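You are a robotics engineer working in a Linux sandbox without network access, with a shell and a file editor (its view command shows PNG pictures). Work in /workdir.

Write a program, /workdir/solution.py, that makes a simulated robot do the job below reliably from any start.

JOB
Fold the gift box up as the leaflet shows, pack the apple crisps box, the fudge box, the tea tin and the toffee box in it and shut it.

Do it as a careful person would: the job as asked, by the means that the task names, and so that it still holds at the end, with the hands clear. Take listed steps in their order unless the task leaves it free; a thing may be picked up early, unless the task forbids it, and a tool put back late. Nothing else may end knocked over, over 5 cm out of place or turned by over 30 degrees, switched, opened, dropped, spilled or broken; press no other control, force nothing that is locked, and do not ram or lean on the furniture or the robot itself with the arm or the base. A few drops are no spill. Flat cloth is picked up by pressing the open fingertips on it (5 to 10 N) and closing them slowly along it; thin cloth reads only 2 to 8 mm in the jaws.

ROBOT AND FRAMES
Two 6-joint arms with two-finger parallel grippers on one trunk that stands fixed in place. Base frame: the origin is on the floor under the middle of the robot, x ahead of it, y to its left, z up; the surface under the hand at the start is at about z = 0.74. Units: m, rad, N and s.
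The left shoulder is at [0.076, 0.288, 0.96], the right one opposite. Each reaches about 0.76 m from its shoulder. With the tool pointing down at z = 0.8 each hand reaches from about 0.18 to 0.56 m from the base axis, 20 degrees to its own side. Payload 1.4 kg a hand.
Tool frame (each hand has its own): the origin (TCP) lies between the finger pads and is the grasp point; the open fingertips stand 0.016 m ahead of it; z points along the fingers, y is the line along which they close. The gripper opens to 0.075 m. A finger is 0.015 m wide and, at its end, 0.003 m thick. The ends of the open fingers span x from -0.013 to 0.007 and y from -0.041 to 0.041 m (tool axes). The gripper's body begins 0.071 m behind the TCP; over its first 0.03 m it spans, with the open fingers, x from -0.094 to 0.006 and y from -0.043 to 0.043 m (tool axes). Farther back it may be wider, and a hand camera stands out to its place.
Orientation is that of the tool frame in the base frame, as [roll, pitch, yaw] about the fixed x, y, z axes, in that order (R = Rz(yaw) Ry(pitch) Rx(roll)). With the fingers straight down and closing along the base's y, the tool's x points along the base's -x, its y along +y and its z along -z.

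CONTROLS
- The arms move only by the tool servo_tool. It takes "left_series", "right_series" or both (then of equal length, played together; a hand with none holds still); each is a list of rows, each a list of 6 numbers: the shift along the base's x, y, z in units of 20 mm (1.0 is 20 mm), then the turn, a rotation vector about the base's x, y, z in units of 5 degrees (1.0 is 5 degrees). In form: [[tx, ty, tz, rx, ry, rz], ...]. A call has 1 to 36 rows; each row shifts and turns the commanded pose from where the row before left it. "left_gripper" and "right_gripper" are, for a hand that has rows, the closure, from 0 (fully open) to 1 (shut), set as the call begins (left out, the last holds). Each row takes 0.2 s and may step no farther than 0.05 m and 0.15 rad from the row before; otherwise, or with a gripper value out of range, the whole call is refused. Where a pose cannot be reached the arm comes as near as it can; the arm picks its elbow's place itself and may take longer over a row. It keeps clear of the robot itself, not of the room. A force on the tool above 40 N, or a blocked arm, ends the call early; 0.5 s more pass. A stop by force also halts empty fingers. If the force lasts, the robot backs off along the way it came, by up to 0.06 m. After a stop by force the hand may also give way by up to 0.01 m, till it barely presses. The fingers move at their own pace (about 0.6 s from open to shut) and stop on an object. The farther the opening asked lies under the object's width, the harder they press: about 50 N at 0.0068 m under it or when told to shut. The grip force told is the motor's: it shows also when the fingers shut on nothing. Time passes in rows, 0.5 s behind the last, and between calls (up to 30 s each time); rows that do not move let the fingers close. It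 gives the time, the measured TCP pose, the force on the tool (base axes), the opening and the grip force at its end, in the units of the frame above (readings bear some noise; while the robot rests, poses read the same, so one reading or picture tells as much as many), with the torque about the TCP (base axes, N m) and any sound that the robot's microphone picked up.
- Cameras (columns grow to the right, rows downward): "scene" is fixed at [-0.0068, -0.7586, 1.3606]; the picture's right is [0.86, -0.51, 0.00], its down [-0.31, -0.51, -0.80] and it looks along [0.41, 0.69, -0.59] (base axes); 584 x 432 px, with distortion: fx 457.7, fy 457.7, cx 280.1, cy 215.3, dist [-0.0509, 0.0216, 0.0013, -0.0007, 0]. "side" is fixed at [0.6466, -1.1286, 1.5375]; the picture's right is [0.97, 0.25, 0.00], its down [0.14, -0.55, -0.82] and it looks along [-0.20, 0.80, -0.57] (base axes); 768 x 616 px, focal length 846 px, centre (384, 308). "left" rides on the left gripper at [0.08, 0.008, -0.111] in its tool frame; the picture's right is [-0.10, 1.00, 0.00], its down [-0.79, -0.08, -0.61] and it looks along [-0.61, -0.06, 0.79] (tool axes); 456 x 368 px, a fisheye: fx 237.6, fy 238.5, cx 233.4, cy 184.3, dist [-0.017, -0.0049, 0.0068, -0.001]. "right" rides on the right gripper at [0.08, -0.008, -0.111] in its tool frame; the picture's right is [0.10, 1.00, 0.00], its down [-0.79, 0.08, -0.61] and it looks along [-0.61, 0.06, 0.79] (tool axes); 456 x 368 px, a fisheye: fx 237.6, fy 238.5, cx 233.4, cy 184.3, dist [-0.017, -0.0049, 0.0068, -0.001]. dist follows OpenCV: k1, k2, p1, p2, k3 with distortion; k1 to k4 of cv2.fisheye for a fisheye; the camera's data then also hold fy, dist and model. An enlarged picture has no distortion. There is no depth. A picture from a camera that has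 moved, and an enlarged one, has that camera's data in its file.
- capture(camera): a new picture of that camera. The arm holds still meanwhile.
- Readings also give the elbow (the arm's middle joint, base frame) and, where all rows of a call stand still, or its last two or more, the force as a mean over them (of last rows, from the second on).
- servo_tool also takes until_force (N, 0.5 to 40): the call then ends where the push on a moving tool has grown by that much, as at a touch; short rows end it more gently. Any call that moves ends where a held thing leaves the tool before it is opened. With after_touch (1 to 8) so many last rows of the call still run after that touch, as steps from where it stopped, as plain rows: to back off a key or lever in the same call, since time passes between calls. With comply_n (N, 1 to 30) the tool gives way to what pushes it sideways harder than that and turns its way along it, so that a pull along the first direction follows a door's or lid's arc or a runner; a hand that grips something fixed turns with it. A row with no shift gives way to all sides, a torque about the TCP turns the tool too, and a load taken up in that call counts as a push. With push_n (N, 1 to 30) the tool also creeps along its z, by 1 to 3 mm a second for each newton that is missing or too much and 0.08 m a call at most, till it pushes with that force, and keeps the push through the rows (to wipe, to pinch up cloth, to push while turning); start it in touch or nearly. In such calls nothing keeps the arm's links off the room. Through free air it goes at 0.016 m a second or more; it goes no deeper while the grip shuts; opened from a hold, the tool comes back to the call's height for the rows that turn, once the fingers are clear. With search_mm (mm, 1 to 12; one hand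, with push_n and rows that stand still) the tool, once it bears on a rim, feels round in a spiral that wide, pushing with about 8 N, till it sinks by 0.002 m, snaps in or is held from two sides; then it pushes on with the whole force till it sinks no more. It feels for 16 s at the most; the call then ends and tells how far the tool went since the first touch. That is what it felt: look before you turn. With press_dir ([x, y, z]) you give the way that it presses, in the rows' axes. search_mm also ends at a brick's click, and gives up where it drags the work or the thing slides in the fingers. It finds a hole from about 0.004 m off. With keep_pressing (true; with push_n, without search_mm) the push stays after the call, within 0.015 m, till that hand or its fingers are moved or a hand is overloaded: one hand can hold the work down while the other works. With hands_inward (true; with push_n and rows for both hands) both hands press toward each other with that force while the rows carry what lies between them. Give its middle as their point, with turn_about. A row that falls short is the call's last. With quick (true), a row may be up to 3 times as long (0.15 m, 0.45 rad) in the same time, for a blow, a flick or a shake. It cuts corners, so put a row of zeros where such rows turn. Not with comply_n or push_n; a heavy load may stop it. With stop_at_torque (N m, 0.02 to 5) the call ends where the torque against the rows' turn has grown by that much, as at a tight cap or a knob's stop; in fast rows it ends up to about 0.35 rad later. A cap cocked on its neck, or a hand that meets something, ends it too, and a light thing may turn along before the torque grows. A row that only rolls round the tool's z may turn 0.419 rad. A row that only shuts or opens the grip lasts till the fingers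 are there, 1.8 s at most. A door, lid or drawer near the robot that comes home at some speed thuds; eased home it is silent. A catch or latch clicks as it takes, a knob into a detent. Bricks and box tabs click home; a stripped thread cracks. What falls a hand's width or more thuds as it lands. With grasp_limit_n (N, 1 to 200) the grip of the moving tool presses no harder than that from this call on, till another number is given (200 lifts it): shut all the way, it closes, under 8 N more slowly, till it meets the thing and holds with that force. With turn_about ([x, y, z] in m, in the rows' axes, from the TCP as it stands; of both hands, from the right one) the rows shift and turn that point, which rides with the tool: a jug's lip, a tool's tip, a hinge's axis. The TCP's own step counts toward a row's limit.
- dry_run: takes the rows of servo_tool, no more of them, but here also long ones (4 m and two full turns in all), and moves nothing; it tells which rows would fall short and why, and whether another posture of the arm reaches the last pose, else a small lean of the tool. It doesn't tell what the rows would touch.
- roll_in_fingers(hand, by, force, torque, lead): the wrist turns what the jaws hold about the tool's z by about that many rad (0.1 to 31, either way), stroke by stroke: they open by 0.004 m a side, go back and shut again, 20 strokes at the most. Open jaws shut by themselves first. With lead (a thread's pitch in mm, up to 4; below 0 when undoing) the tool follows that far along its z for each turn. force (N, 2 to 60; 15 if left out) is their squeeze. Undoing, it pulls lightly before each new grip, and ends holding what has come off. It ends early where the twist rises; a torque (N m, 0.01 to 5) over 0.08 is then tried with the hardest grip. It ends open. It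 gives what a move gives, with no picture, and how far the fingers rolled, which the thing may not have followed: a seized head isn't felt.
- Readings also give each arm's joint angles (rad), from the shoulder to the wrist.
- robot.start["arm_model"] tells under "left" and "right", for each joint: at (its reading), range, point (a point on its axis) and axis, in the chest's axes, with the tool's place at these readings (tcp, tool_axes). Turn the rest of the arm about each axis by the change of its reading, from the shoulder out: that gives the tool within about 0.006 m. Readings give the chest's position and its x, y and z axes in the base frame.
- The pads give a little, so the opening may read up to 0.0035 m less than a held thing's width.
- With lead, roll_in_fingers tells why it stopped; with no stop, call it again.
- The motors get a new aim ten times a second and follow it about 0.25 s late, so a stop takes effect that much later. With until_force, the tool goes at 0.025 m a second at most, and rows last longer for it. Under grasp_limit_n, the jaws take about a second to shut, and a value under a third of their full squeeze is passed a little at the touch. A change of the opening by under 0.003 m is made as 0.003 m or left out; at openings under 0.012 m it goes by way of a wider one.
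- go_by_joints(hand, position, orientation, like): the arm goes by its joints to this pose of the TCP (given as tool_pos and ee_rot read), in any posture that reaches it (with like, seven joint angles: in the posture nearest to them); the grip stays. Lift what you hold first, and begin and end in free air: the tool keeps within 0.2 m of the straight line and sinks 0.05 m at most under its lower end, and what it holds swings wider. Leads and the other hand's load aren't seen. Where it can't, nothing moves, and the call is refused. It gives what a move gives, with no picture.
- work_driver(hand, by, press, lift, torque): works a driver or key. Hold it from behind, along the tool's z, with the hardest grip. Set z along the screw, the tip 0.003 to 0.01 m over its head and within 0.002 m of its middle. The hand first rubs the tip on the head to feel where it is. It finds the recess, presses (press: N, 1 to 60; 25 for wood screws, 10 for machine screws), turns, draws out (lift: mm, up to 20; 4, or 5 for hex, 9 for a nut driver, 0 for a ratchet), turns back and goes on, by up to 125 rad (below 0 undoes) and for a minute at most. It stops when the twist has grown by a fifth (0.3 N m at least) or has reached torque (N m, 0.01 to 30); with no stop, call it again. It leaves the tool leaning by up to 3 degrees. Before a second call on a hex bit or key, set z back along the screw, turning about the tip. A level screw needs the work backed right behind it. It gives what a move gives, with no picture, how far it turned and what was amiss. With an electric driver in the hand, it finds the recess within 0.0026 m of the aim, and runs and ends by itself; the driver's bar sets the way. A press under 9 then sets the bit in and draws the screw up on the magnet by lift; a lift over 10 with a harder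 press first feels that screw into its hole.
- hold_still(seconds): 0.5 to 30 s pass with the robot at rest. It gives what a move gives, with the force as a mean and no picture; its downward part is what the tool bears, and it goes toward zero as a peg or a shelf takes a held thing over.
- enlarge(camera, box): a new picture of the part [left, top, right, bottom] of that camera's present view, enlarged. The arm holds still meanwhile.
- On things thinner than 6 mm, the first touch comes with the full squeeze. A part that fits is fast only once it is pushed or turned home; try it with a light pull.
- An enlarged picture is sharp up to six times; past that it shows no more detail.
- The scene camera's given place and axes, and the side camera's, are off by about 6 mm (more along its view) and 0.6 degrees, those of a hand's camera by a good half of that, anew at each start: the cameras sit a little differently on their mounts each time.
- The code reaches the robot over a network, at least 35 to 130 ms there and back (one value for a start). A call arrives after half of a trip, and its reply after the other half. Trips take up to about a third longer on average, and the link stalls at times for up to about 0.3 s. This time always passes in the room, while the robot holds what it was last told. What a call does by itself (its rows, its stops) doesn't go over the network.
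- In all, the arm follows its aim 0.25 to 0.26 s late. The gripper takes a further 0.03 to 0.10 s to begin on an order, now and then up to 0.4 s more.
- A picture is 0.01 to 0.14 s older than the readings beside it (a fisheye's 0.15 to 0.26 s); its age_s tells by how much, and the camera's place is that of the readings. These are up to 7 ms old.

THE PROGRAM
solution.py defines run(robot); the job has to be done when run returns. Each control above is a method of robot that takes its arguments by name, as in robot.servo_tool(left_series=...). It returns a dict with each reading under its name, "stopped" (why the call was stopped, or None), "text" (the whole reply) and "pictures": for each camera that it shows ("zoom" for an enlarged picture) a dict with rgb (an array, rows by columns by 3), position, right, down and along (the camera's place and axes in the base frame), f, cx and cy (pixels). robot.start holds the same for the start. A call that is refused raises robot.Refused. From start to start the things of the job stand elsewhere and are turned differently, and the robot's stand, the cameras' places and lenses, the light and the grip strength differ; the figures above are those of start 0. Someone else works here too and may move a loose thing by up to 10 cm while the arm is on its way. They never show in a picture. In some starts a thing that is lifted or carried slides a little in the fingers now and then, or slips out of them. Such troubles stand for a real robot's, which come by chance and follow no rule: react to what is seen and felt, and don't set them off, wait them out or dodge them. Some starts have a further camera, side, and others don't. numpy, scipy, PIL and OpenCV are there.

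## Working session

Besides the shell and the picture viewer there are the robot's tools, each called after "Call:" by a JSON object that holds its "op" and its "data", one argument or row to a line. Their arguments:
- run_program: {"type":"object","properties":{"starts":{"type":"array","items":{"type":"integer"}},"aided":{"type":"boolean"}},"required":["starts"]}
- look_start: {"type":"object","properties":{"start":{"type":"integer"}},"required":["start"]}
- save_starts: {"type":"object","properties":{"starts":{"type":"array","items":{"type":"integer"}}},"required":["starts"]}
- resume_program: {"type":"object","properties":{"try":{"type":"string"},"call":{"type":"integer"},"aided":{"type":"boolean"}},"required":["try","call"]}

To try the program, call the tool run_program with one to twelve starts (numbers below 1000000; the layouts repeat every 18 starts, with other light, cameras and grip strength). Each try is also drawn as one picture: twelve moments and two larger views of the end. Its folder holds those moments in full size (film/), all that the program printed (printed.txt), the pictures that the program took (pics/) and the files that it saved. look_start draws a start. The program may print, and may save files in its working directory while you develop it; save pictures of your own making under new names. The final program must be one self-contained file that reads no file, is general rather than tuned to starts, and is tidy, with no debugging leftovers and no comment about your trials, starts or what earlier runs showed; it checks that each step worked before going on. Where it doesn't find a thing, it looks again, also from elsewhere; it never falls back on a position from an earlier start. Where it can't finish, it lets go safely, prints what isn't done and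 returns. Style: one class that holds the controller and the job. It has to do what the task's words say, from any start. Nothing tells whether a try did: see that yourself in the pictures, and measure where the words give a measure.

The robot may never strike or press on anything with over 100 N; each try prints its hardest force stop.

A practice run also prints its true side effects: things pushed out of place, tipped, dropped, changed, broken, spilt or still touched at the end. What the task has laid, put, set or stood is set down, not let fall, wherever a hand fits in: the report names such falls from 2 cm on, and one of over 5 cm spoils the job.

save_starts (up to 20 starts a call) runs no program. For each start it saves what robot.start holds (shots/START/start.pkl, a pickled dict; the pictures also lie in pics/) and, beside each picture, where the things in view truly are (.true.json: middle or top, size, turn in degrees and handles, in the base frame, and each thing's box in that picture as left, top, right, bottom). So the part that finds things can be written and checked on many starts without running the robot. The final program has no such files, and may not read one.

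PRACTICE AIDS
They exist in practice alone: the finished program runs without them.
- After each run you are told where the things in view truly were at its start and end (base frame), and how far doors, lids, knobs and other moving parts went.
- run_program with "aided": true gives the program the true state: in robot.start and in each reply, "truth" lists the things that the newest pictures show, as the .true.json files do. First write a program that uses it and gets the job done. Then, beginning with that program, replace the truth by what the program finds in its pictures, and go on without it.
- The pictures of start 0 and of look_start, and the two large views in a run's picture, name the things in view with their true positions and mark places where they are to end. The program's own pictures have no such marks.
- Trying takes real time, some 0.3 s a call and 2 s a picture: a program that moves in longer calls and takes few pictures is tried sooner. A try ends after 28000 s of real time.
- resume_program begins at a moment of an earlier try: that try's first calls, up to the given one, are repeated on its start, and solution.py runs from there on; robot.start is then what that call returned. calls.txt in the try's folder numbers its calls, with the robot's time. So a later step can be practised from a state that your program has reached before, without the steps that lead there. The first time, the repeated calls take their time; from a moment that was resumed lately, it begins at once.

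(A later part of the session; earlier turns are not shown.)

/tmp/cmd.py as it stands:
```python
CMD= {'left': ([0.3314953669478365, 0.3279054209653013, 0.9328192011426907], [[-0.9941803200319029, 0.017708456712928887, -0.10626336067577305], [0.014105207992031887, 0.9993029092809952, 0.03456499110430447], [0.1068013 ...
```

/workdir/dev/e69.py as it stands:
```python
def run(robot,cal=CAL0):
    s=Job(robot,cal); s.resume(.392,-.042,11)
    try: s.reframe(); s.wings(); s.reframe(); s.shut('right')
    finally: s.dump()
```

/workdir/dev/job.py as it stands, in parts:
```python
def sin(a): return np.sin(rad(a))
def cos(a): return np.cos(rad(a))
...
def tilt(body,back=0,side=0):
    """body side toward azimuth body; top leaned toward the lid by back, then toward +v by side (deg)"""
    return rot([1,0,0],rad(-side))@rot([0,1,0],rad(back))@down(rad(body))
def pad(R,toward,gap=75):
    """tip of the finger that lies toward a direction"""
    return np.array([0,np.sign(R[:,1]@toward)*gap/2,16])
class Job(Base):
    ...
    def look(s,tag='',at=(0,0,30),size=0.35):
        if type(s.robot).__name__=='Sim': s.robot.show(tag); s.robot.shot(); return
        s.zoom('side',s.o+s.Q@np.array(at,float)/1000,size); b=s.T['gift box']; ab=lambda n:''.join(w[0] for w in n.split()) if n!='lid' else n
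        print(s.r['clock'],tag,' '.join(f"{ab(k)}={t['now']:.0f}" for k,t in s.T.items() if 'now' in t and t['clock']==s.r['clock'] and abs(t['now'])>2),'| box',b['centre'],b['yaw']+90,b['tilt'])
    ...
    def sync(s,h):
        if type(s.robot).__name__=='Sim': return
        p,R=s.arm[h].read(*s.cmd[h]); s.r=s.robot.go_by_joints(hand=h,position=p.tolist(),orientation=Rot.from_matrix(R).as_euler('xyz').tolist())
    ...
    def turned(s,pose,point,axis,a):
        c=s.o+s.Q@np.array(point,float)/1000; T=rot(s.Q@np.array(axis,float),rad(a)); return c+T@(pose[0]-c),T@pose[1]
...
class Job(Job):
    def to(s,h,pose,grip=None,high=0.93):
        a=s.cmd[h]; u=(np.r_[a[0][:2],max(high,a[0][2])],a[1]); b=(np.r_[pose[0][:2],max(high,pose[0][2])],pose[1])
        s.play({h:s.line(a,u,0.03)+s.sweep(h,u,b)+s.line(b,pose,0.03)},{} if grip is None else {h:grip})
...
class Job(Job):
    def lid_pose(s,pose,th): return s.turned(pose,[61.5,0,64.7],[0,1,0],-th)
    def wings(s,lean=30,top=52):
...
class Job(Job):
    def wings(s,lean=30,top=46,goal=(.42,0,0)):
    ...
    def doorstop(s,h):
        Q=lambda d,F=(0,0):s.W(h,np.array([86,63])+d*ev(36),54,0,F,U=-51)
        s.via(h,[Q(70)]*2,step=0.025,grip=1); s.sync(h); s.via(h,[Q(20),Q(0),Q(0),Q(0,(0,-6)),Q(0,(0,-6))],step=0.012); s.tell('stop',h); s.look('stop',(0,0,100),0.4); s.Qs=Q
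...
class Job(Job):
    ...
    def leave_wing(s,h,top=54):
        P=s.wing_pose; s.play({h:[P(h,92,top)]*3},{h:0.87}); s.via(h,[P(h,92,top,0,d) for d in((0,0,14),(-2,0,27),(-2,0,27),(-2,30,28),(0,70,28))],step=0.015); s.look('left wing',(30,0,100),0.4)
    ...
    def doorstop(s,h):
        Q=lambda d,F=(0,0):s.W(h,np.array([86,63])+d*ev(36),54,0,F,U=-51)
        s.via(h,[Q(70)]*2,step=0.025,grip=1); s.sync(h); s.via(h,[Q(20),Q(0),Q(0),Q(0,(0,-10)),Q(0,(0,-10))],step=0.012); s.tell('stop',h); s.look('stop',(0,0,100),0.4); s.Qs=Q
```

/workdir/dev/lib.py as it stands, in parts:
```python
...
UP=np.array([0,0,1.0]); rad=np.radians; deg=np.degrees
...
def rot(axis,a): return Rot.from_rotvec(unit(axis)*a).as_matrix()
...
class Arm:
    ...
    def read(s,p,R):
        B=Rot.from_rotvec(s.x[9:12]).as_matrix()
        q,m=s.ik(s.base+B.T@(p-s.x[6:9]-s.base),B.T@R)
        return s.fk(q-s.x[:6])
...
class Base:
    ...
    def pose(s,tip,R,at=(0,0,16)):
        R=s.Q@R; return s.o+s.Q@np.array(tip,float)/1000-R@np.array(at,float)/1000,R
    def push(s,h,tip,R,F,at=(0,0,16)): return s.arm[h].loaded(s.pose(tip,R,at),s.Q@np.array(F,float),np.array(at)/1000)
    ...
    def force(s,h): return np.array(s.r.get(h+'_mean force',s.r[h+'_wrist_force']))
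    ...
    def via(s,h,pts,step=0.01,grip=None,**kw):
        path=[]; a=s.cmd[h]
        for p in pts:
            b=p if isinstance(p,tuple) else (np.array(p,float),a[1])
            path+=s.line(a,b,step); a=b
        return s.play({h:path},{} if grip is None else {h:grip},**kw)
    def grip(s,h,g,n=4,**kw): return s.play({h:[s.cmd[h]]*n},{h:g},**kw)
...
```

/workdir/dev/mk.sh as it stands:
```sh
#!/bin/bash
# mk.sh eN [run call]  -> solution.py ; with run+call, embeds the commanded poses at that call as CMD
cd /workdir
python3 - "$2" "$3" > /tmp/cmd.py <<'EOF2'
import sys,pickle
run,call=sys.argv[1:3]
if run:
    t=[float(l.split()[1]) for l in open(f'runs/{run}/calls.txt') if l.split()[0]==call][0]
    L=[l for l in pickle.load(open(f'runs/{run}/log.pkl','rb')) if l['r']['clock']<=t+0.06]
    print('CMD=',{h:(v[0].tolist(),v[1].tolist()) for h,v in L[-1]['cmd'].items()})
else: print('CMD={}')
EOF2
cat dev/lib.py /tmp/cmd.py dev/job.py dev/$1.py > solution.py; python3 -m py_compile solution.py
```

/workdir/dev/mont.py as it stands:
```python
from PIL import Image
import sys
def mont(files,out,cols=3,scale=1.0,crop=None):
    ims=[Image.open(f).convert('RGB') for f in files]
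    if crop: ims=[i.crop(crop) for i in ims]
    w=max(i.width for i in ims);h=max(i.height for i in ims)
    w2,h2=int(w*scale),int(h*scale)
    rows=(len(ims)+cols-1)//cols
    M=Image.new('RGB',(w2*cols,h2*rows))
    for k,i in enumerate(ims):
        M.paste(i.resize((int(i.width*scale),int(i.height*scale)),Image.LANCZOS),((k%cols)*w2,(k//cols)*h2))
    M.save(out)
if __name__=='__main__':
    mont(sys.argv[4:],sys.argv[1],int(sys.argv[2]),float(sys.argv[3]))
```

View /tmp/m.png

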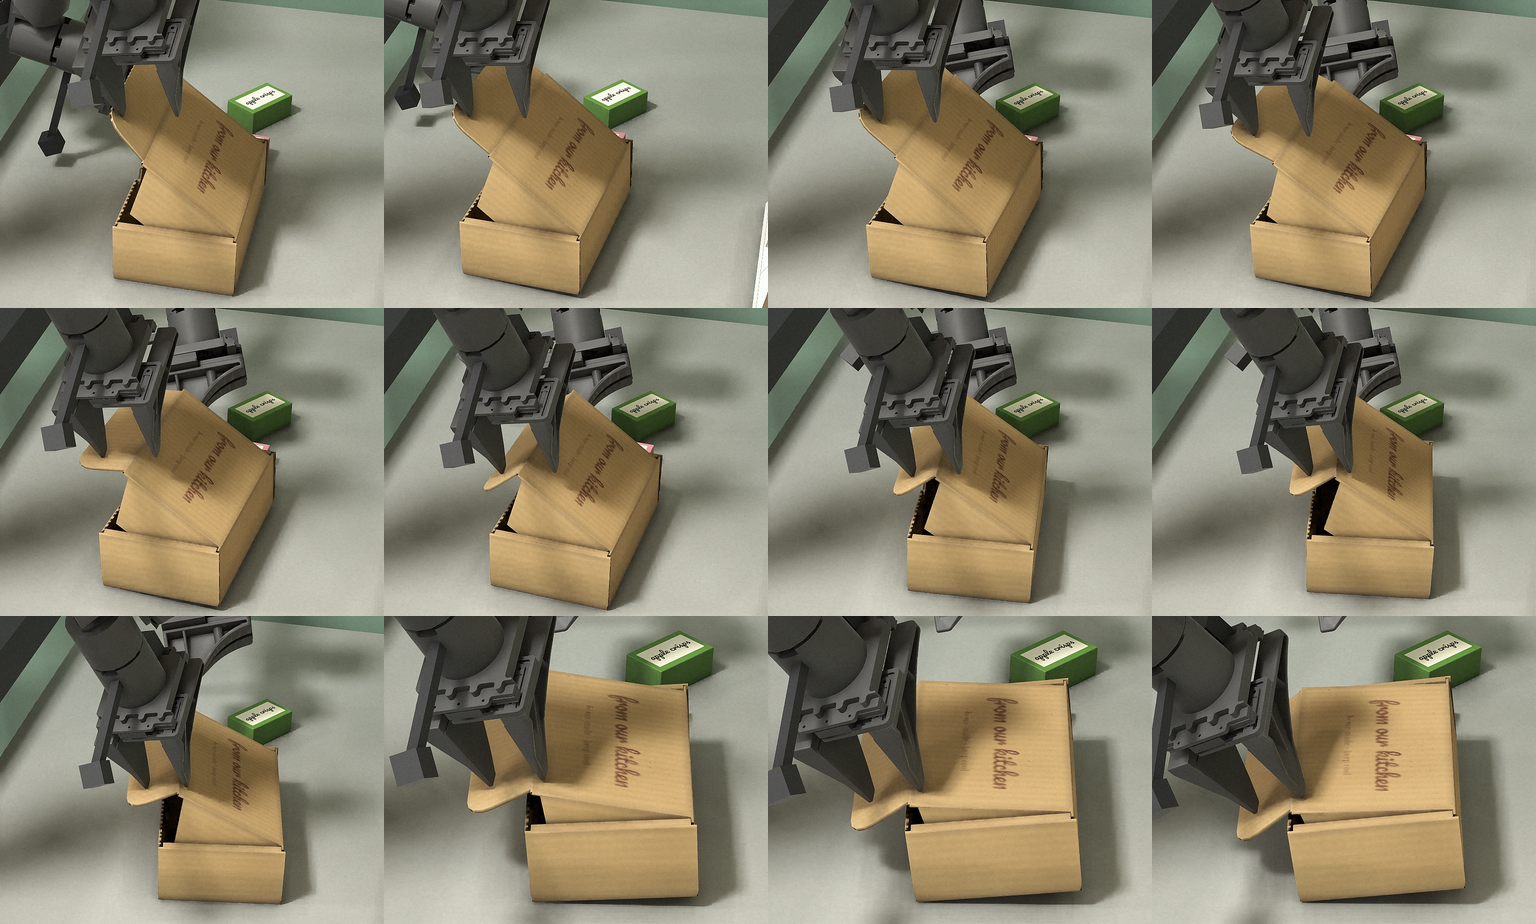

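```bash
cd /workdir
cat >> dev/job.py <<'E'
class Job(Job):
    def wing_pose(s,h,a,th=0,back=0,d=(0,0,0),lean=26):
        g=SIDE[h]; R=tilt(0,back=-lean); p=s.pose(np.array([61.5-44,92.5*g,64.7+83])-R[:,2]*back+np.multiply(d,[1,g,1]),R)
        return s.lid_pose(s.turned(p,[61.5,92.5*g,0],[0,0,1],(a-90)*g),th)
    def shut(s,h,th=54):
        g=SIDE[h]; o=OTHER[h]; D=lambda a:np.array([-sin(a),cos(a)]); X=lambda q,v=55:[q[0],v*g,q[1]+2.5]
        def T(lean): return rot([0,1,0],rad(-lean))@tilt(-90*g,side=22*g)
        apex=lambda th:np.array([61.5,64.7])+119.4*D(th)
        front=lambda f,th,r=36:apex(th)+r*D(th+f)+1.5*D(th+f-90); rear=lambda th:apex(th)-36*D(th)+1.5*D(th-90)
        def one(f,N,up=0,th=th,v=55): R=T(2); return s.push(h,X(front(f,th,38)+[0,up],v),R,[0,0,-N],pad(R,[-1,0,0],64))
        def both(f,N,th=th): return s.push(h,X((front(f,th)+rear(th))/2),T(th+f/2-90),[0,0,-N])
        gap=lambda f:1-np.linalg.norm(front(f,th)-rear(th))/75
        s.leave_wing(h,51); p,R=s.cmd[h]; s.via(h,[(p+0.06*UP+s.Q@[0,0.02*g,0],R)],step=0.03)
        s.to(h,one(0,0,40,v=180),grip=1-64/75); s.via(h,[one(0,0,40)]*2,step=0.03); s.sync(h); s.via(h,[one(0,1.5,th=49)]*2,step=0.012); s.look('B holds',(0,0,100),0.4)
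        s.leave_wing(o,51); s.doorstop(o)
        s.via(h,[one(f,5) for f in(0,15,30,45,60,60)],step=0.012); s.look(60,(0,0,100),0.4)
        for f in(72,86,100,116):
            s.via(h,[both(f,7)]*3,grip=gap(f),step=0.012); s.look(f,(0,0,100),0.4)
        s.via(h,[both(116,3)]*2); s.via(o,[s.Qs(0),s.Qs(70)],step=0.02); s.look('alone',(0,0,100),0.4)
        for t in(60,66,72): s.via(h,[both(116,4,t)]*2,step=0.008); s.look('t%d'%t,(0,0,60),0.3)
        def press(th,lean,gap,N): R=T(lean); return s.push(h,X(rear(th)),R,[0,0,-N],pad(R,[1,0,0],gap))
        s.via(h,[press(73,25,42,4)]); s.via(h,[press(75,10,60,4)]*2,grip=0.2); s.look('opened',(0,0,60),0.3)
        s.via(h,[press(t,10,60,4) for t in(80,85,90)]+[press(90,10,60,10)]*3); s.look('pressed',(0,0,60),0.3)
        p,R=press(90,10,60,0); s.via(h,[(p,R),(p+0.07*UP,R)],step=0.02); s.look('done',(0,0,60),0.3); s.grip(h,0,n=20); s.look('done',(0,0,60),0.3)
E
sed -i 's/s.wings();/s.wings(51);/' dev/e69.py; bash dev/mk.sh e69 079_start0 425
```

```text
(no output)
```

Call:
{"op": "resume_program", "data": {
  "try": "079_start0",
  "call": 425,
  "aided": true
}}

```text
start 0: the program ran to its end; ended at 667 s after 57 calls; force stops 0; side effects: none; picture: runs/086_start0/film.png
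truly, at the start (base frame, m): gift box middle [0.342, -0.112, 0.741], turned -74.0 degrees; apple crisps box middle [0.467, 0.264, 0.755], turned 56.0 degrees; gift box inside top [0.346, -0.111, 0.743], turned -74.0 degrees; fudge box middle [0.469, 0.147, 0.753], turned 85.0 degrees; tea tin middle [0.338, -0.477, 0.756], turned -158.0 degrees; toffee box middle [0.572, -0.274, 0.752], turned 176.0 degrees; gift box left wall top middle [0.296, 0.052, 0.741], turned to 0.0 degrees (shut 90.0, open 0.0); gift box left inner wall middle [0.287, 0.085, 0.741], turned to 0.0 degrees (shut 90.0, open 0.0); gift box left outer wall middle [0.306, 0.018, 0.741], turned to 0.0 degrees (shut 90.0, open 0.0); gift box left back ear middle [0.396, 0.036, 0.741], turned to 0.0 degrees (shut 90.0, open 0.0); gift box left front ear middle [0.219, -0.014, 0.741], turned to -0.0 degrees (shut 90.0, open 0.0); gift box right front ear middle [0.287, -0.259, 0.741], turned to -0.0 degrees (shut 90.0, open 0.0); gift box right outer wall middle [0.378, -0.242, 0.741], turned to 0.0 degrees (shut 90.0, open 0.0); gift box left lid wing middle [0.489, 0.049, 0.741], turned to 0.0 degrees (shut 90.0, open 0.0); gift box right wall top middle [0.387, -0.275, 0.741], turned to 0.0 degrees (shut 90.0, open 0.0); gift box back wall middle [0.431, -0.087, 0.741], turned to -0.0 degrees (shut 90.0, open 0.0)
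truly, at the end (base frame, m): gift box middle [0.438, -0.007, 0.741], turned -92.0 degrees; apple crisps box middle [0.467, 0.264, 0.755], turned 56.0 degrees; gift box inside top [0.442, -0.007, 0.743], turned -92.0 degrees; fudge box middle [0.469, 0.147, 0.753], turned 85.0 degrees; tea tin middle [0.338, -0.477, 0.756], turned -158.0 degrees; toffee box middle [0.572, -0.274, 0.752], turned 176.0 degrees; gift box left wall top middle [0.442, 0.093, 0.805], turned to 87.7 degrees (shut 90.0, open 0.0); gift box right wall top middle [0.434, -0.107, 0.805], turned to 81.1 degrees (shut 90.0, open 0.0); gift box left outer wall middle [0.442, 0.096, 0.773], turned to 89.6 degrees (shut 90.0, open 0.0); gift box left lid wing middle [0.442, 0.085, 0.779], turned to 89.0 degrees (shut 90.0, open 0.0); gift box left inner wall middle [0.442, 0.089, 0.774], turned to 91.6 degrees (shut 90.0, open 0.0); gift box lid middle [0.439, -0.007, 0.802], turned to 91.1 degrees (shut 90.0, open 0.0); gift box right front ear middle [0.4, -0.106, 0.772], turned to 89.5 degrees (shut 90.0, open 0.0); gift box right lid wing middle [0.435, -0.1, 0.779], turned to 89.0 degrees (shut 90.0, open 0.0); gift box front wall middle [0.376, -0.005, 0.773], turned to 89.3 degrees (shut 90.0, open 0.0); gift box tuck flap middle [0.38, -0.005, 0.772], turned to 88.5 degrees (shut 90.0, open 0.0)
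truly, parts that move: gift box left wall top turns from 90 (shut) to 0 (open) degrees: 0 at the start, 0 to 87.8 on the way, 87.7 at the end; gift box left inner wall turns from 90 (shut) to 0 (open) degrees: 0 at the start, 0 to 96.8 on the way, 91.6 at the end; gift box left outer wall turns from 90 (shut) to 0 (open) degrees: 0 at the start, 0 to 89.6 on the way, 89.6 at the end; gift box left back ear turns from 90 (shut) to 0 (open) degrees: 0 at the start, 0 to 89.6 on the way, 89.6 at the end; gift box left front ear turns from 90 (shut) to 0 (open) degrees: -0 at the start, -0 to 89.6 on the way, 89.5 at the end; gift box right front ear turns from 90 (shut) to 0 (open) degrees: -0 at the start, -0 to 89.6 on the way, 89.5 at the end; gift box right outer wall turns from 90 (shut) to 0 (open) degrees: 0 at the start, 0 to 89.6 on the way, 89.6 at the end; gift box left lid wing turns from 90 (shut) to 0 (open) degrees: 0 at the start, -1.4 to 94.2 on the way, 89 at the end
0.002 0.002
610.9 folded rwt=81 rlw=95 row=90 riw=98 llw=92 rbe=90 lwt=82 tf=-4 liw=97 | box [0.431, -0.006, 0.742] 0.0 0
614.4 tilted rwt=81 rlw=95 rfe=90 row=90 riw=98 llw=94 rbe=90 lwt=82 low=90 liw=97 | box [0.438, -0.004, 0.742] -1.0 0
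tilt l cmd [-34.3  92.8  74.5] is [-30.3  86.3  85.3] F [ 0.5 -0.3  3. ]
[-127.8   84.4  107.7]
tilt r cmd [-34.3 -92.8  74.5] is [-29.8 -92.4  81.9] F [ 0.6 -0.4  1.8]
[-127.   -88.4  104.8]
618.2 left wing rwt=81 rlw=88 rfe=90 llw=94 lwt=82 low=90 lbe=90 lid=50 liw=97 fw=90 | box [0.439, -0.003, 0.742] 0.0 0
627.8 B holds rwt=81 rlw=88 llw=94 lwt=82 low=90 lbe=90 lid=50 liw=97 fw=90 | box [0.439, -0.003, 0.742] 0.0 0
631.5 left wing rwt=81 rlw=88 riw=98 llw=88 lwt=82 low=90 lbe=90 lid=48 liw=97 | box [0.437, -0.005, 0.742] -1.0 0
stop l cmd [-66.4 106.7  23.1] is [-43.4  90.   62.6] F [0.2 0.5 8.7]
638.8 stop rwt=81 rlw=88 llw=88 lwt=82 low=90 lbe=90 lid=48 liw=97 fw=90 | box [0.437, -0.006, 0.742] -1.0 0
640.8 60 rwt=81 rlw=88 llw=88 lwt=86 low=90 lbe=90 lid=50 tf=56 liw=94 fw=90 | box [0.437, -0.006, 0.742] -1.0 1
642.3 72 rwt=81 rlw=88 llw=88 lwt=87 low=90 lbe=90 lid=50 tf=70 liw=92 fw=90 | box [0.437, -0.005, 0.742] -1.0 0
643.6 86 rwt=81 rlw=88 llw=88 lwt=87 low=90 lbe=90 lid=50 tf=83 liw=92 fw=90 | box [0.436, -0.006, 0.741] -1.0 0
644.9 100 rwt=81 rlw=88 rfe=90 llw=89 lwt=88 low=90 lbe=90 lid=50 tf=97 liw=92 | box [0.436, -0.006, 0.741] -1.0 0
646.1 116 rwt=81 rlw=88 rfe=90 llw=89 lwt=88 low=90 lbe=90 lid=50 tf=114 liw=92 | box [0.436, -0.006, 0.741] -2.0 0
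649.6 alone rwt=81 rlw=88 rfe=90 row=90 riw=98 llw=88 lwt=88 low=90 lid=50 tf=114 | box [0.436, -0.005, 0.741] -1.0 0
651.1 t60 rwt=81 rlw=88 rfe=90 row=90 riw=98 llw=88 lwt=88 lid=65 tf=107 fw=90 | box [0.437, -0.005, 0.741] -1.0 0
652.4 t66 rwt=81 rlw=89 rfe=90 row=90 riw=98 llw=89 lwt=88 lid=72 tf=105 fw=90 | box [0.437, -0.005, 0.741] -1.0 0
654.1 t72 rwt=81 rlw=89 rfe=90 row=90 riw=98 llw=89 lwt=88 lid=75 tf=102 fw=90 | box [0.443, -0.005, 0.741] -1.0 0
657.3 opened rwt=81 rlw=89 rfe=90 row=90 riw=98 llw=89 lwt=88 lid=78 tf=99 fw=89 | box [0.439, -0.007, 0.741] -2.0 0
659.8 pressed rwt=81 rlw=89 rfe=90 row=90 riw=98 rbe=90 lwt=88 lid=91 tf=88 fw=89 | box [0.438, -0.007, 0.741] -2.0 0
661.9 done rwt=81 rlw=89 rfe=90 llw=89 lwt=88 low=90 lid=91 liw=92 fw=89 lfe=90 | box [0.438, -0.007, 0.741] -2.0 0
666.8 done rwt=81 rlw=89 rfe=90 llw=89 lwt=88 low=90 lid=91 tf=88 liw=92 fw=89 | box [0.438, -0.007, 0.741] -2.0 0
```

```bash
cd /workdir
F=$(ls runs/086_start0/pics/*zoom.png | tail -10); python3 dev/mont.py /tmp/m.png 4 0.45 $(echo $F | cut -d' ' -f2-9)
```

```text
(no output)
```

View /tmp/m.png

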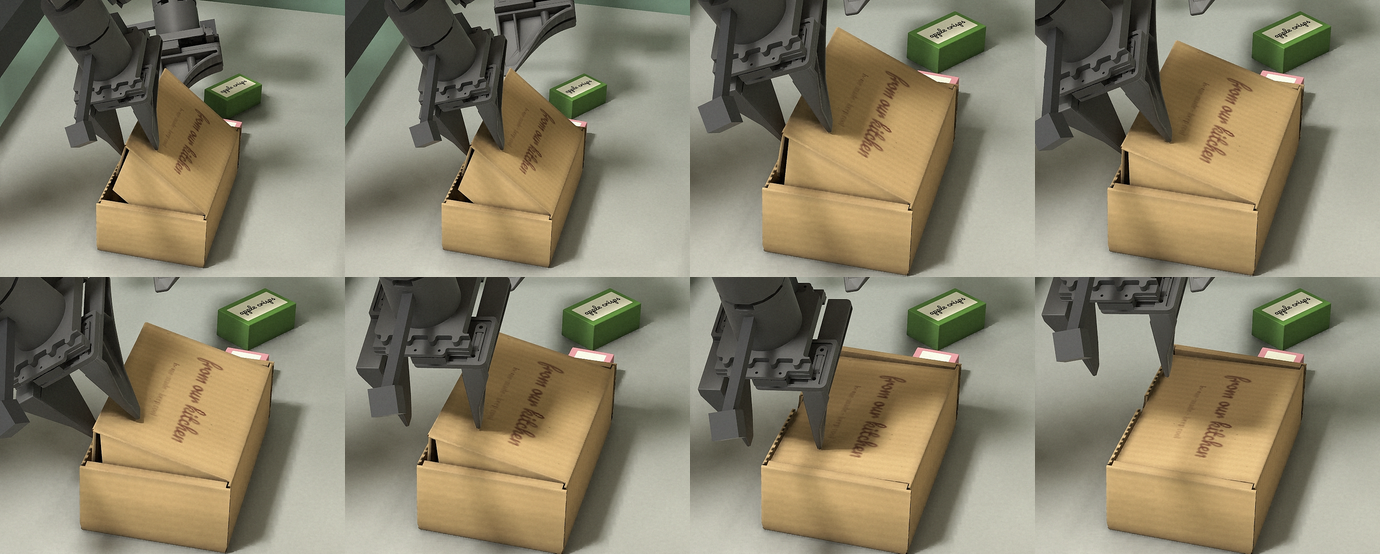

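```bash
cd /workdir; cat > /tmp/show.py <<'E'
import ast,sys
src=open('/workdir/dev/job.py').read(); last={}
for c in ast.parse(src).body:
    if isinstance(c,ast.ClassDef):
        for f in c.body: last[f.name]=ast.get_source_segment(src,f,padded=True)
for n in sys.argv[1:]: print(last[n])
E
python3 /tmp/show.py back_ears raise_back front pry steer turn_wall overfold ear_pose take_ear swing leave_ear sync bear turned tuck_ear clamp seat_front follow; ls runs | tr '\n' ' '; ls runs/078_start0
```

```text
    def back_ears(s):
        for h,g in SIDE.items():
            o=OTHER[h]; H=([85,-42*g,4],tilt(0,back=-10,side=-16*g)); s.hold(o,*H)
            s.crease(h,[87,100*g],[0,g,0],57,158,tilt(0,back=-8,side=9*g)); s.away(h); s.unhold(o,*H); s.reframe()
    def raise_back(s):
        H=([-5,55,4],tilt(-80,side=25)); s.hold('left',*H); s.hold_wall('right',0,0,55,0); s.drop_wall('right',55,25); s.hold_wall('right',22,0,84,10); s.drop_wall('right',84,42); s.unhold('left',*H); s.look('raised'); s.reframe()
    def front(s):
        H=([28,55,4],tilt(0,side=18)); s.away('right'); s.hold('left',*H,F=(0,0,-22))
        s.crease('right',[-61.5,-65],[-1,0,0],62.5,160,tilt(90,back=-9,side=-2),r=46,k=3,N=6); s.front_ear('right'); s.away('right'); s.unhold('left',*H); s.away('left'); s.reframe()
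        H=([20,-62,4],tilt(0,side=-22)); s.hold('right',*H); s.front_ear('left'); s.away('left'); s.unhold('right',*H); s.reframe()
    def pry(s,h,edge,out,body,top=30,N=15,span=73,side=0,again=False):
        out=np.array(out,float); ax=np.cross(out,UP); R=lambda a:rot(ax,rad(a))@tilt(body,0,side); far=lambda w:pad(R(0),-out,w); near=lambda w:pad(R(0),out,w)
        P=np.r_[edge,3]-span*out; L=lambda a,w,f,n:s.push2(h,P,R(a),far(w),[(-f*UP,far(w)),(-n*UP,near(w))]); w=span-2
        s.above(h,P,R(-2.3),far(75),grip=0,clear=30)
        s.via(h,[s.pose(P+5*UP,R(-2.3),far(75))]+[L(-2.3,75,13*f,12*f) for f in(.2,.5,1,1)],step=0.015); s.tell('down',h,near(75))
        s.play({h:[L(-2.3,w,13,12)]*3},{h:1},grasp_limit_n=N); print('open',s.r[h+'_opening'],s.r[h+'_grip_force'])
        if not top: return P,R,far
        s.via(h,[L(a,w,21,-1) for a in np.linspace(-2,top,int(top/4)+2)]); print('open',s.r[h+'_opening']); s.look('pry',P+40*out,0.2)
        s.grip(h,0,n=1); s.via(h,[s.pose(P+2*UP,R(top),far(75)),s.pose(P+40*UP,R(top),far(75))],step=0.02); s.look('free',P+40*out,0.2)
    def steer(s,h,way,k=1,grip=None,tries=1,tol=4):
        """way: (tip, orientation, point of the tool, expected force); the force is scaled until the tip gets to the end"""
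        for i in range(tries):
            s.via(h,[s.push(h,p,R,k*np.array(F),at) for p,R,at,F in way+way[-1:]],step=0.015,grip=grip); way=way[-1:]; p,R,at,F=way[0]
            q,Q=s.push(h,p,R,F,at); D=s.Q.T@(q+Q@at/1000-s.o)*1000-p; lag=(p-s.tip(h,at))@unit(F)
            k=float(np.clip(k+lag/(D@unit(F)),0.6*k,1.5*k)); print('   steer',np.round(p),s.tip(h,at),'lag %.1f k %.2f'%(lag,k),np.round(s.Q.T@s.force(h),1))
            if lag<tol: break
        return k
    def turn_wall(s,h,hinge,out,R0,r,a0,a1,M,side=0,press=4):
        """turn a pinched panel about its crease"""
        out=np.array(out,float); ax=np.cross(out,UP); A=s.arm[h]; path=[]
        for w in np.linspace(a0,a1,int(abs(a1-a0)/4)+2):
            R=rot(ax,rad(w-90))@R0(w); P=np.r_[hinge,1.5]+r*(out*cos(w)+UP*sin(w)); q=A.ik(*s.pose(P,R))[0]; J=A.jac(q,MID/1000)
            path.append(A.fk(q+(J[:3].T@(-press*UP)+J[3:].T@(s.Q@ax)*M(w))/A.K))
        s.via(h,path+path[-1:],step=0.015)
    def overfold(s,h,V,M=0.25,r=45,body=95,side=-15,gap=28):
        """the near fingertip lays the upright front wall over on the base"""
        out=np.array([-1.,0,0]); H=np.array([-61.5,V,1.5]); e=lambda a:out*cos(a)+UP*sin(a); R=tilt(body,-10,side); t=pad(R,out,gap)
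        W=lambda a:(H+r*e(a)+2*e(a-90),R,t,M*1000/r*e(a+90))
        s.via(h,[s.push(h,H+z*e(80)+2*out,tilt(90+(body-90)*z/r,-10*z/r,side*z/r),[4,0,0],t) for z in(5,15,25,35,r)],grip=1-gap/75,step=0.012); s.tell('risen',h,t); s.look('risen',(-40,V,40),0.3); k=1
        for A in(np.arange(88,121,8),np.arange(128,169,8)):
            k=s.steer(h,[W(a) for a in A],k,tries=2,tol=8); s.look('fold',(-40,V,40),0.3)
        p,Q,t,F=W(176); s.via(h,[s.push(h,p,Q,k*F-4*UP,t)]*3); s.tell('flat',h,t); s.look('flat',(-40,V,40),0.3)
        s.via(h,[s.push(h,p,Q,F*k*max(0,(a-95)/81),t) for a in range(170,79,-10) for p,Q,t,F in[W(a)]]+[s.pose(H+18*out+50*UP,R,t),s.pose(H+22*out+90*UP,R,t)],step=0.02); s.look('free',(-40,V,40),0.3)
    def ear_pose(s,h,a,lean,d=0,r=34,e=35):
        return np.array([61.5+r*cos(a)-e*sin(a),(100+d)*SIDE[h],1.5+r*sin(a)+e*cos(a)]),tilt(0,back=lean)
    def take_ear(s,h,a,lean,ear=82):
        d=35*cos(ear); P,R=s.ear_pose(h,a,lean,d); s.above(h,P-R[:,2]*25,R,grip=0.45,clear=30)
        s.via(h,[s.pose(P,R)]*2+[s.pose(*s.ear_pose(h,a,lean,d/3))],step=0.015); s.grip(h,1,n=4,grasp_limit_n=200); s.held[h]=(a,lean)
    def swing(s,h,a1,press=4,M=0.25):
        a0,l0=s.held[h]; A=s.arm[h]; path=[]
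        for a,f in [(a,4) for a in np.linspace(a0,a1,int(abs(a1-a0)/4)+2)]+[(a1,f) for f in np.linspace(4,press,3)]:
            P,R=s.ear_pose(h,a,l0-(a-a0)); q=A.ik(*s.pose(P,R))[0]; J=A.jac(q,MID/1000); t=(M-f*(61.5-P[0])/1000)*(a1>a0)*(f<=4)
            path.append(A.fk(q+(J[:3].T@(-f*UP)-J[3:].T@s.Q[:,1]*t)/A.K))
        s.via(h,path,step=0.015); s.held[h]=(a1,l0-(a1-a0))
    def leave_ear(s,h):
        P,R=s.ear_pose(h,*s.held[h]); s.via(h,[s.pose(P,R)]*2,step=0.02); s.grip(h,0.6,n=1); s.via(h,[s.pose(P-R[:,2]*45+10*UP,R),s.pose(P-R[:,2]*55+50*UP,R)],step=0.02)
    def sync(s,h):
        if type(s.robot).__name__=='Sim': return
        p,R=s.arm[h].read(*s.cmd[h]); s.r=s.robot.go_by_joints(hand=h,position=p.tolist(),orientation=Rot.from_matrix(R).as_euler('xyz').tolist())
    def bear(s,h,pose,F,M=(0,0,0),at=MID):
        A=s.arm[h]; q=A.ik(*pose)[0]; return A.fk(q+A.jac(q,np.array(at)/1000).T@np.r_[s.Q@np.array(F,float),s.Q@np.array(M,float)]/A.K)
    def turned(s,pose,point,axis,a):
        c=s.o+s.Q@np.array(point,float)/1000; T=rot(s.Q@np.array(axis,float),rad(a)); return c+T@(pose[0]-c),T@pose[1]
    def tuck_ear(s,h,a0=-45,e=38,z=46,lean=22):
        g=SIDE[h]; R=tilt(-90*g,side=lean*g); at=lambda gap:pad(R,[1,0,0],gap)+[-9,0,0]
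        W=lambda a,gap,f=1.0:s.push(h,[-65+e*sin(a)-4*cos(a)*(a<90),g*(100+e*cos(a)),z],R,f*np.array([cos(a),-g*sin(a),0])*(a<125),at(gap))
        P=s.Q.T@(W(a0,45,0)[0]-s.o)*1000; s.above(h,P,R,at=np.zeros(3),grip=0.4,clear=45)
        s.via(h,[W(a0,45,0)]*2+[W(a,45) for a in np.arange(a0+10,106,10)],step=0.015); s.look('swept')
        s.via(h,[W(120,34),W(130,34)],grip=1-34/75); s.look('130')
        s.via(h,[W(150,18),W(178,3),W(178,3)],grip=1,grasp_limit_n=200); s.look('shut'); print(s.r[h+'_opening'])
        p,Q=W(130,34,0); s.via(h,[(p,Q),(p+0.02*UP,Q),(p+0.05*UP,Q)],grip=1-34/75,step=0.015); s.look('free')
    def clamp(s,h,lean=-30,N=14):
        g=SIDE[h]; R=tilt(0,back=lean); P=np.array([-0.5,100*g,13.])
        s.via(h,[s.pose(P+[0,2*g,0],R)]*2+[s.pose(P,R)],grip=0.7); s.grip(h,1,n=5,grasp_limit_n=N)
        s.via(h,[s.push(h,P,R,[0,0,-5])]*2); s.tell('clamp',h); print(s.r[h+'_opening'],s.r[h+'_grip_force'])
    def seat_front(s,h,fw=82):
        g=SIDE[h]; R=tilt(0,back=-32); P=np.array([-61.5-32*cos(fw)+34*sin(fw),100*g,1.5+32*sin(fw)+34*cos(fw)])
        s.via(h,[s.pose(s.tip(h),tilt(0,back=-36))]*2,step=0.02); s.grip(h,0.7,n=1); s.via(h,[s.pose(P,R)]*2,step=0.012); s.grip(h,1,n=3,grasp_limit_n=200); H=s.pose(P,R); s.look('front ear')
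        for a,f,M in((6,4,0.2),(92-fw,6,0.45),(94-fw,8,0.7)):
            s.via(h,[s.bear(h,s.turned(H,[-61.5,0,1.5],[0,1,0],a),[0,0,-f],[0,M,0])]*3); s.tell('turn',h); s.look(a); print([s.T[k]['centre'] for k in('right back ear','right front ear')],s.tip(OTHER[h]))
        o=OTHER[h]; s.grip(o,1,n=2,grasp_limit_n=200); s.via(o,[s.push(o,s.tip(o),tilt(0,back=-30),[0,0,-10])]*2)
        T=s.turned(H,[-61.5,0,1.5],[0,1,0],92-fw); s.via(h,[T]*2,step=0.02); s.grip(h,0.7,n=1); s.via(h,[(T[0]+0.07*UP,T[1])],step=0.02)
    def follow(s,o):
        p=s.meas(o); p=p[0]+p[1][:,2]*0.016
        if o in s.anchor: s.o=s.o+np.r_[(p-s.anchor[o])[:2],0]
        s.anchor={o:p}
002_start0 003_start0 004_start0 005_start0 006_start0 007_start0 008_start0 009_start0 010_start0 011_start0 012_start0 013_start0 014_start0 015_start0 016_start0 017_start0 018_start0 019_start0 020_start0 021_start0 022_start0 023_start0 024_start0 025_start0 026_start0 027_start0 028_start0 029_start0 030_start0 031_start0 032_start0 033_start0 034_start0 035_start0 036_start0 037_start0 038_start0 039_start0 040_start0 041_start0 042_start0 043_start0 044_start0 045_start0 046_start0 047_start0 048_start0 049_start0 050_start0 051_start0 052_start0 053_start0 054_start0 055_start0 056_start0 057_start0 058_start0 059_start0 060_start0 061_start0 062_start0 063_start0 064_start0 065_start0 066_start0 067_start0 068_start0 069_start0 070_start0 071_start0 072_start0 073_start0 074_start0 075_start0 076_start0 077_start0 078_start0 079_start0 080_start0 081_start0 082_start0 083_start0 084_start0 085_start0 086_start0 calls.txt
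film
film.png
log.pkl
pics
printed.txt
solution.py
```

```bash
cd /workdir; python3 /tmp/show.py side hold_side let_go W raise_in_grip funnel latch
```

```text
    def side(s,h,U=-20,back=-18,top=113):
        g=SIDE[h]; o=OTHER[h]; H=s.meas(o); s.anchor={}; s.follow(o); L=lambda t:(s.look(t,(0,120*g,30),0.3),print('   op',s.r[h+'_opening'],s.r[h+'_grip_force'],np.round(s.o,4)))
        T=lambda a:s.bear(o,s.turned(H,[0,-105*g,0],[g,0,0],a),[0,0,-10],[g*a*0.02,0,0]); hinge=np.array([103,1.5])
        def W(p,lean,y=0,F=(0,0),M=0,U=U,back=back):
            at=np.array([6,y*np.sign(tilt(0)[1,1])*g,16.]); return s.bear(h,s.pose([U,p[0]*g,p[1]],tilt(0,back,lean*g),at),[0,F[0]*g,F[1]],[M*g,0,0],at)
        E=lambda a:hinge+130.5*ev(a)+2*ev(a-90)-20*ev(36)
        p,R=W([258,12],54,28); s.above(h,s.Q.T@(p-s.o)*1000,s.Q.T@R,np.zeros(3),grip=1-56/75,clear=70)
        s.play({o:[T(a) for a in(0,2,4,6,7,7)],h:s.line(s.cmd[h],W([258,12],54,28))}); s.via(h,[W([217,12],54,28)],step=0.012); L('under')
        s.play({o:[T(a) for a in(6,5,4,3,2,1,0)],h:[W(E(a),54,28,ev(a+90)*(a-12)/7) for a in np.linspace(13,20,7)]})
        s.via(h,[W(E(a),54,28,1.4*ev(a+90)) for a in(24,28,32,36)],step=0.015); L('36'); s.follow(o)
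        K=lambda a,f,d,N=0,M=0,y=0:W(hinge+63.3*ev(a)+d*ev(f),90-f,y,(0,-N),M)
        s.via(h,[K(36,36,30,0,0,11),K(36,36,-1,0,0,4),K(36,36,-1,0,0,0)],step=0.012,grip=1-20/75); s.grip(h,1,n=3,grasp_limit_n=200); L('pinch')
        way=((32,50,1),(26,62,2),(20,72,3),(14,82,3),(8,90,3),(3,96,4),(0,103,6),(0,top,8),(0,top,8))
        s.via(h,[K(a,f,1.5,N,0.3) for a,f,N in way],step=0.012); L('kink')
        s.via(h,[K(3,top-12,2,2),K(10,88,2),K(15,78,2)],step=0.012); s.follow(o); s.via(h,[K(15,78,2),K(15,78,80)],grip=0.3,step=0.02); L('free')
        r0=30; a0=15; s0=55; C=lambda a,f,d=2.5:hinge+63.3*ev(a)+r0*ev(a+f)+d*ev(a+f-90); V=lambda p,l,gap,F=(0,0):W(p,l,-gap/2,F,U=-12,back=-20)
        P=C(a0,s0,20); s.via(h,[V(P+[10,50],35,40),V(P,35,40)],step=0.02,grip=1-40/75)
        s.via(h,[V(C(a,s0+20),35,40,2.5*ev(a+s0+100)*min(1,(a-a0+10)/30)) for a in range(a0-7,87,6)],step=0.015); L('up'); s.follow(o)
        B=lambda f,r:np.array([96.2,64.8])+r*ev(90+f)+2.5*ev(f)
        for f,r,l,F in((110,28,30,(0,-4)),(130,35,22,(0,-3.5)),(150,43,10,(0,-3)),(162,46,2,(0,-1))):
            p=B(f,r); gap=(104.5-p[0])/cos(l); s.via(h,[V(p,l,gap,F)]*2,grip=1-gap/75,step=0.015) or s.via(h,[V(p,l,gap,F)]*2); L('f%d'%f)
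        s.follow(o); palm=np.array([6,0,-67.]); R=tilt(0,back=-47); P=np.array([28,99.7*g,24.]); Q=P+R@(palm-MID)
        s.via(h,[s.pose(P-[0,7*g,0],R)]*2)
        s.via(h,[s.pose(P-[0,3*g,0],R)]+[s.pose(P,R)]*5,grip=1-8.4/75) or s.via(h,[s.pose(P,R)]*3,grip=1-8.4/75); L('shut')
        for f,z in((5,69),(9,68),(13,67),(16,66)):
            s.via(h,[s.push(h,[Q[0],Q[1],z],tilt(0,back=-47-max(0,f-10)*0.6),[1,0,-f],palm)]*3); t=s.r['text']; s.tell('palm',h,palm); L(f)
            if 'click' in t: break
        s.via(h,[s.pose(P,R)]*3); s.grip(h,0.6); L('open')
    def hold_side(s,h):
        g=SIDE[h]; R=tilt(0,back=-30); P=np.array([-2,99.7*g,22.])
        s.via(h,[s.pose(P+8*UP,R),s.pose(P,R),s.pose(P,R)],grip=0.6); s.grip(h,1,n=4,grasp_limit_n=200); s.via(h,[s.push(h,s.tip(h),R,[0,0,-8])]*2)
    def let_go(s,h):
        P=s.tip(h); R=tilt(0,back=-30); s.via(h,[s.pose(P,R)]*2); s.grip(h,0.6,n=2); s.via(h,[s.pose(P+[-10,0,70],R)],step=0.02)
    def W(s,h,p,lean,y=0,F=(0,0),M=0,U=-20,back=-18):
        g=SIDE[h]; at=np.array([6,y*np.sign(tilt(0)[1,1])*g,16.]); return s.bear(h,s.pose([U,p[0]*g,p[1]],tilt(0,back,lean*g),at),[0,F[0]*g,F[1]],[M*g,0,0],at)
    def raise_in_grip(s,h,top=113):
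        hinge=np.array([103,1.5]); K=lambda a,f,d,F=(0,0),M=0:s.W(h,hinge+63.3*ev(a)+d*ev(f),90-f,0,F,M)
        s.via(h,[K(3,top-12,2,(0,-2))]+[K(a,np.interp(a,[10,90],[92,106]),2,2.5*ev(a+90)*min(1,a/25)) for a in(10,20,30,40,50,60,70,80,90,92,92)],step=0.015); s.L('raised',h)
        s.via(h,[K(a,f,2) for a,f in((80,106),(65,104),(50,100))],step=0.015); s.follow(OTHER[h]); s.via(h,[K(50,100,2),K(50,100,80)],grip=0.5,step=0.02); s.L('free',h)
    def funnel(s,h,a0=35):
        g=SIDE[h]; o=OTHER[h]; hinge=np.array([103,1.5]); O=lambda a,r,l,gap,F=0,out=0:s.W(h,hinge+r*ev(a)+2*ev(a-90)+out,l,gap/2,F*ev(a+90),U=-12,back=-20)
        s.via(h,[O(a0,55,50,58,0,np.array([75,60]))]*2,step=0.025,grip=1-58/75); s.sync(h); s.via(h,[O(a0,55,50,58,0,np.array([70,0]))]*2,step=0.025); s.L('ready',h); s.via(h,[O(a0,55,50,58,1),O(45,55,50,58,2)],step=0.012); s.L('45',h)
        for a,r,l,gap in((60,55,42,50),(75,54,35,45),(90,50,32,42)):
            s.via(h,[O(a,r,l,gap,3)]*2,step=0.012,grip=1-gap/75); s.L(a,h)
        s.follow(o); V=lambda p,l,gap,F=(0,0):s.W(h,p,l,-gap/2,F,U=-12,back=-20); B=lambda f,r:np.array([96.2,64.8])+r*ev(90+f)+2.5*ev(f)
        for f,r,l,F in((110,28,30,(0,-4)),(130,35,22,(0,-3.5)),(150,43,10,(0,-3)),(162,46,2,(0,-1))):
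            p=B(f,r); gap=(104.5-p[0])/cos(l); s.via(h,[V(p,l,gap,F)]*2,grip=1-gap/75,step=0.015) or s.via(h,[V(p,l,gap,F)]*2); s.L('f%d'%f,h)
    def latch(s,h):
        g=SIDE[h]; s.follow(OTHER[h]); palm=np.array([6,0,-67.]); R=tilt(0,back=-47); P=np.array([28,99.7*g,24.]); Q=P+R@(palm-MID)
        s.via(h,[s.pose(P-[0,7*g,0],R)]*2)
        s.via(h,[s.pose(P-[0,3*g,0],R)]+[s.pose(P,R)]*5,grip=1-8.4/75) or s.via(h,[s.pose(P,R)]*3,grip=1-8.4/75); s.L('shut',h)
        for f,z in((5,69),(9,68),(13,67),(16,66)):
            s.via(h,[s.push(h,[Q[0],Q[1],z],tilt(0,back=-47-max(0,f-10)*0.6),[1,0,-f],palm)]*3); t=s.r['text']; s.tell('palm',h,palm); s.L(f,h)
            if 'click' in t: break
        s.via(h,[s.pose(P,R)]*3); s.grip(h,0.6); s.L('open',h)
```

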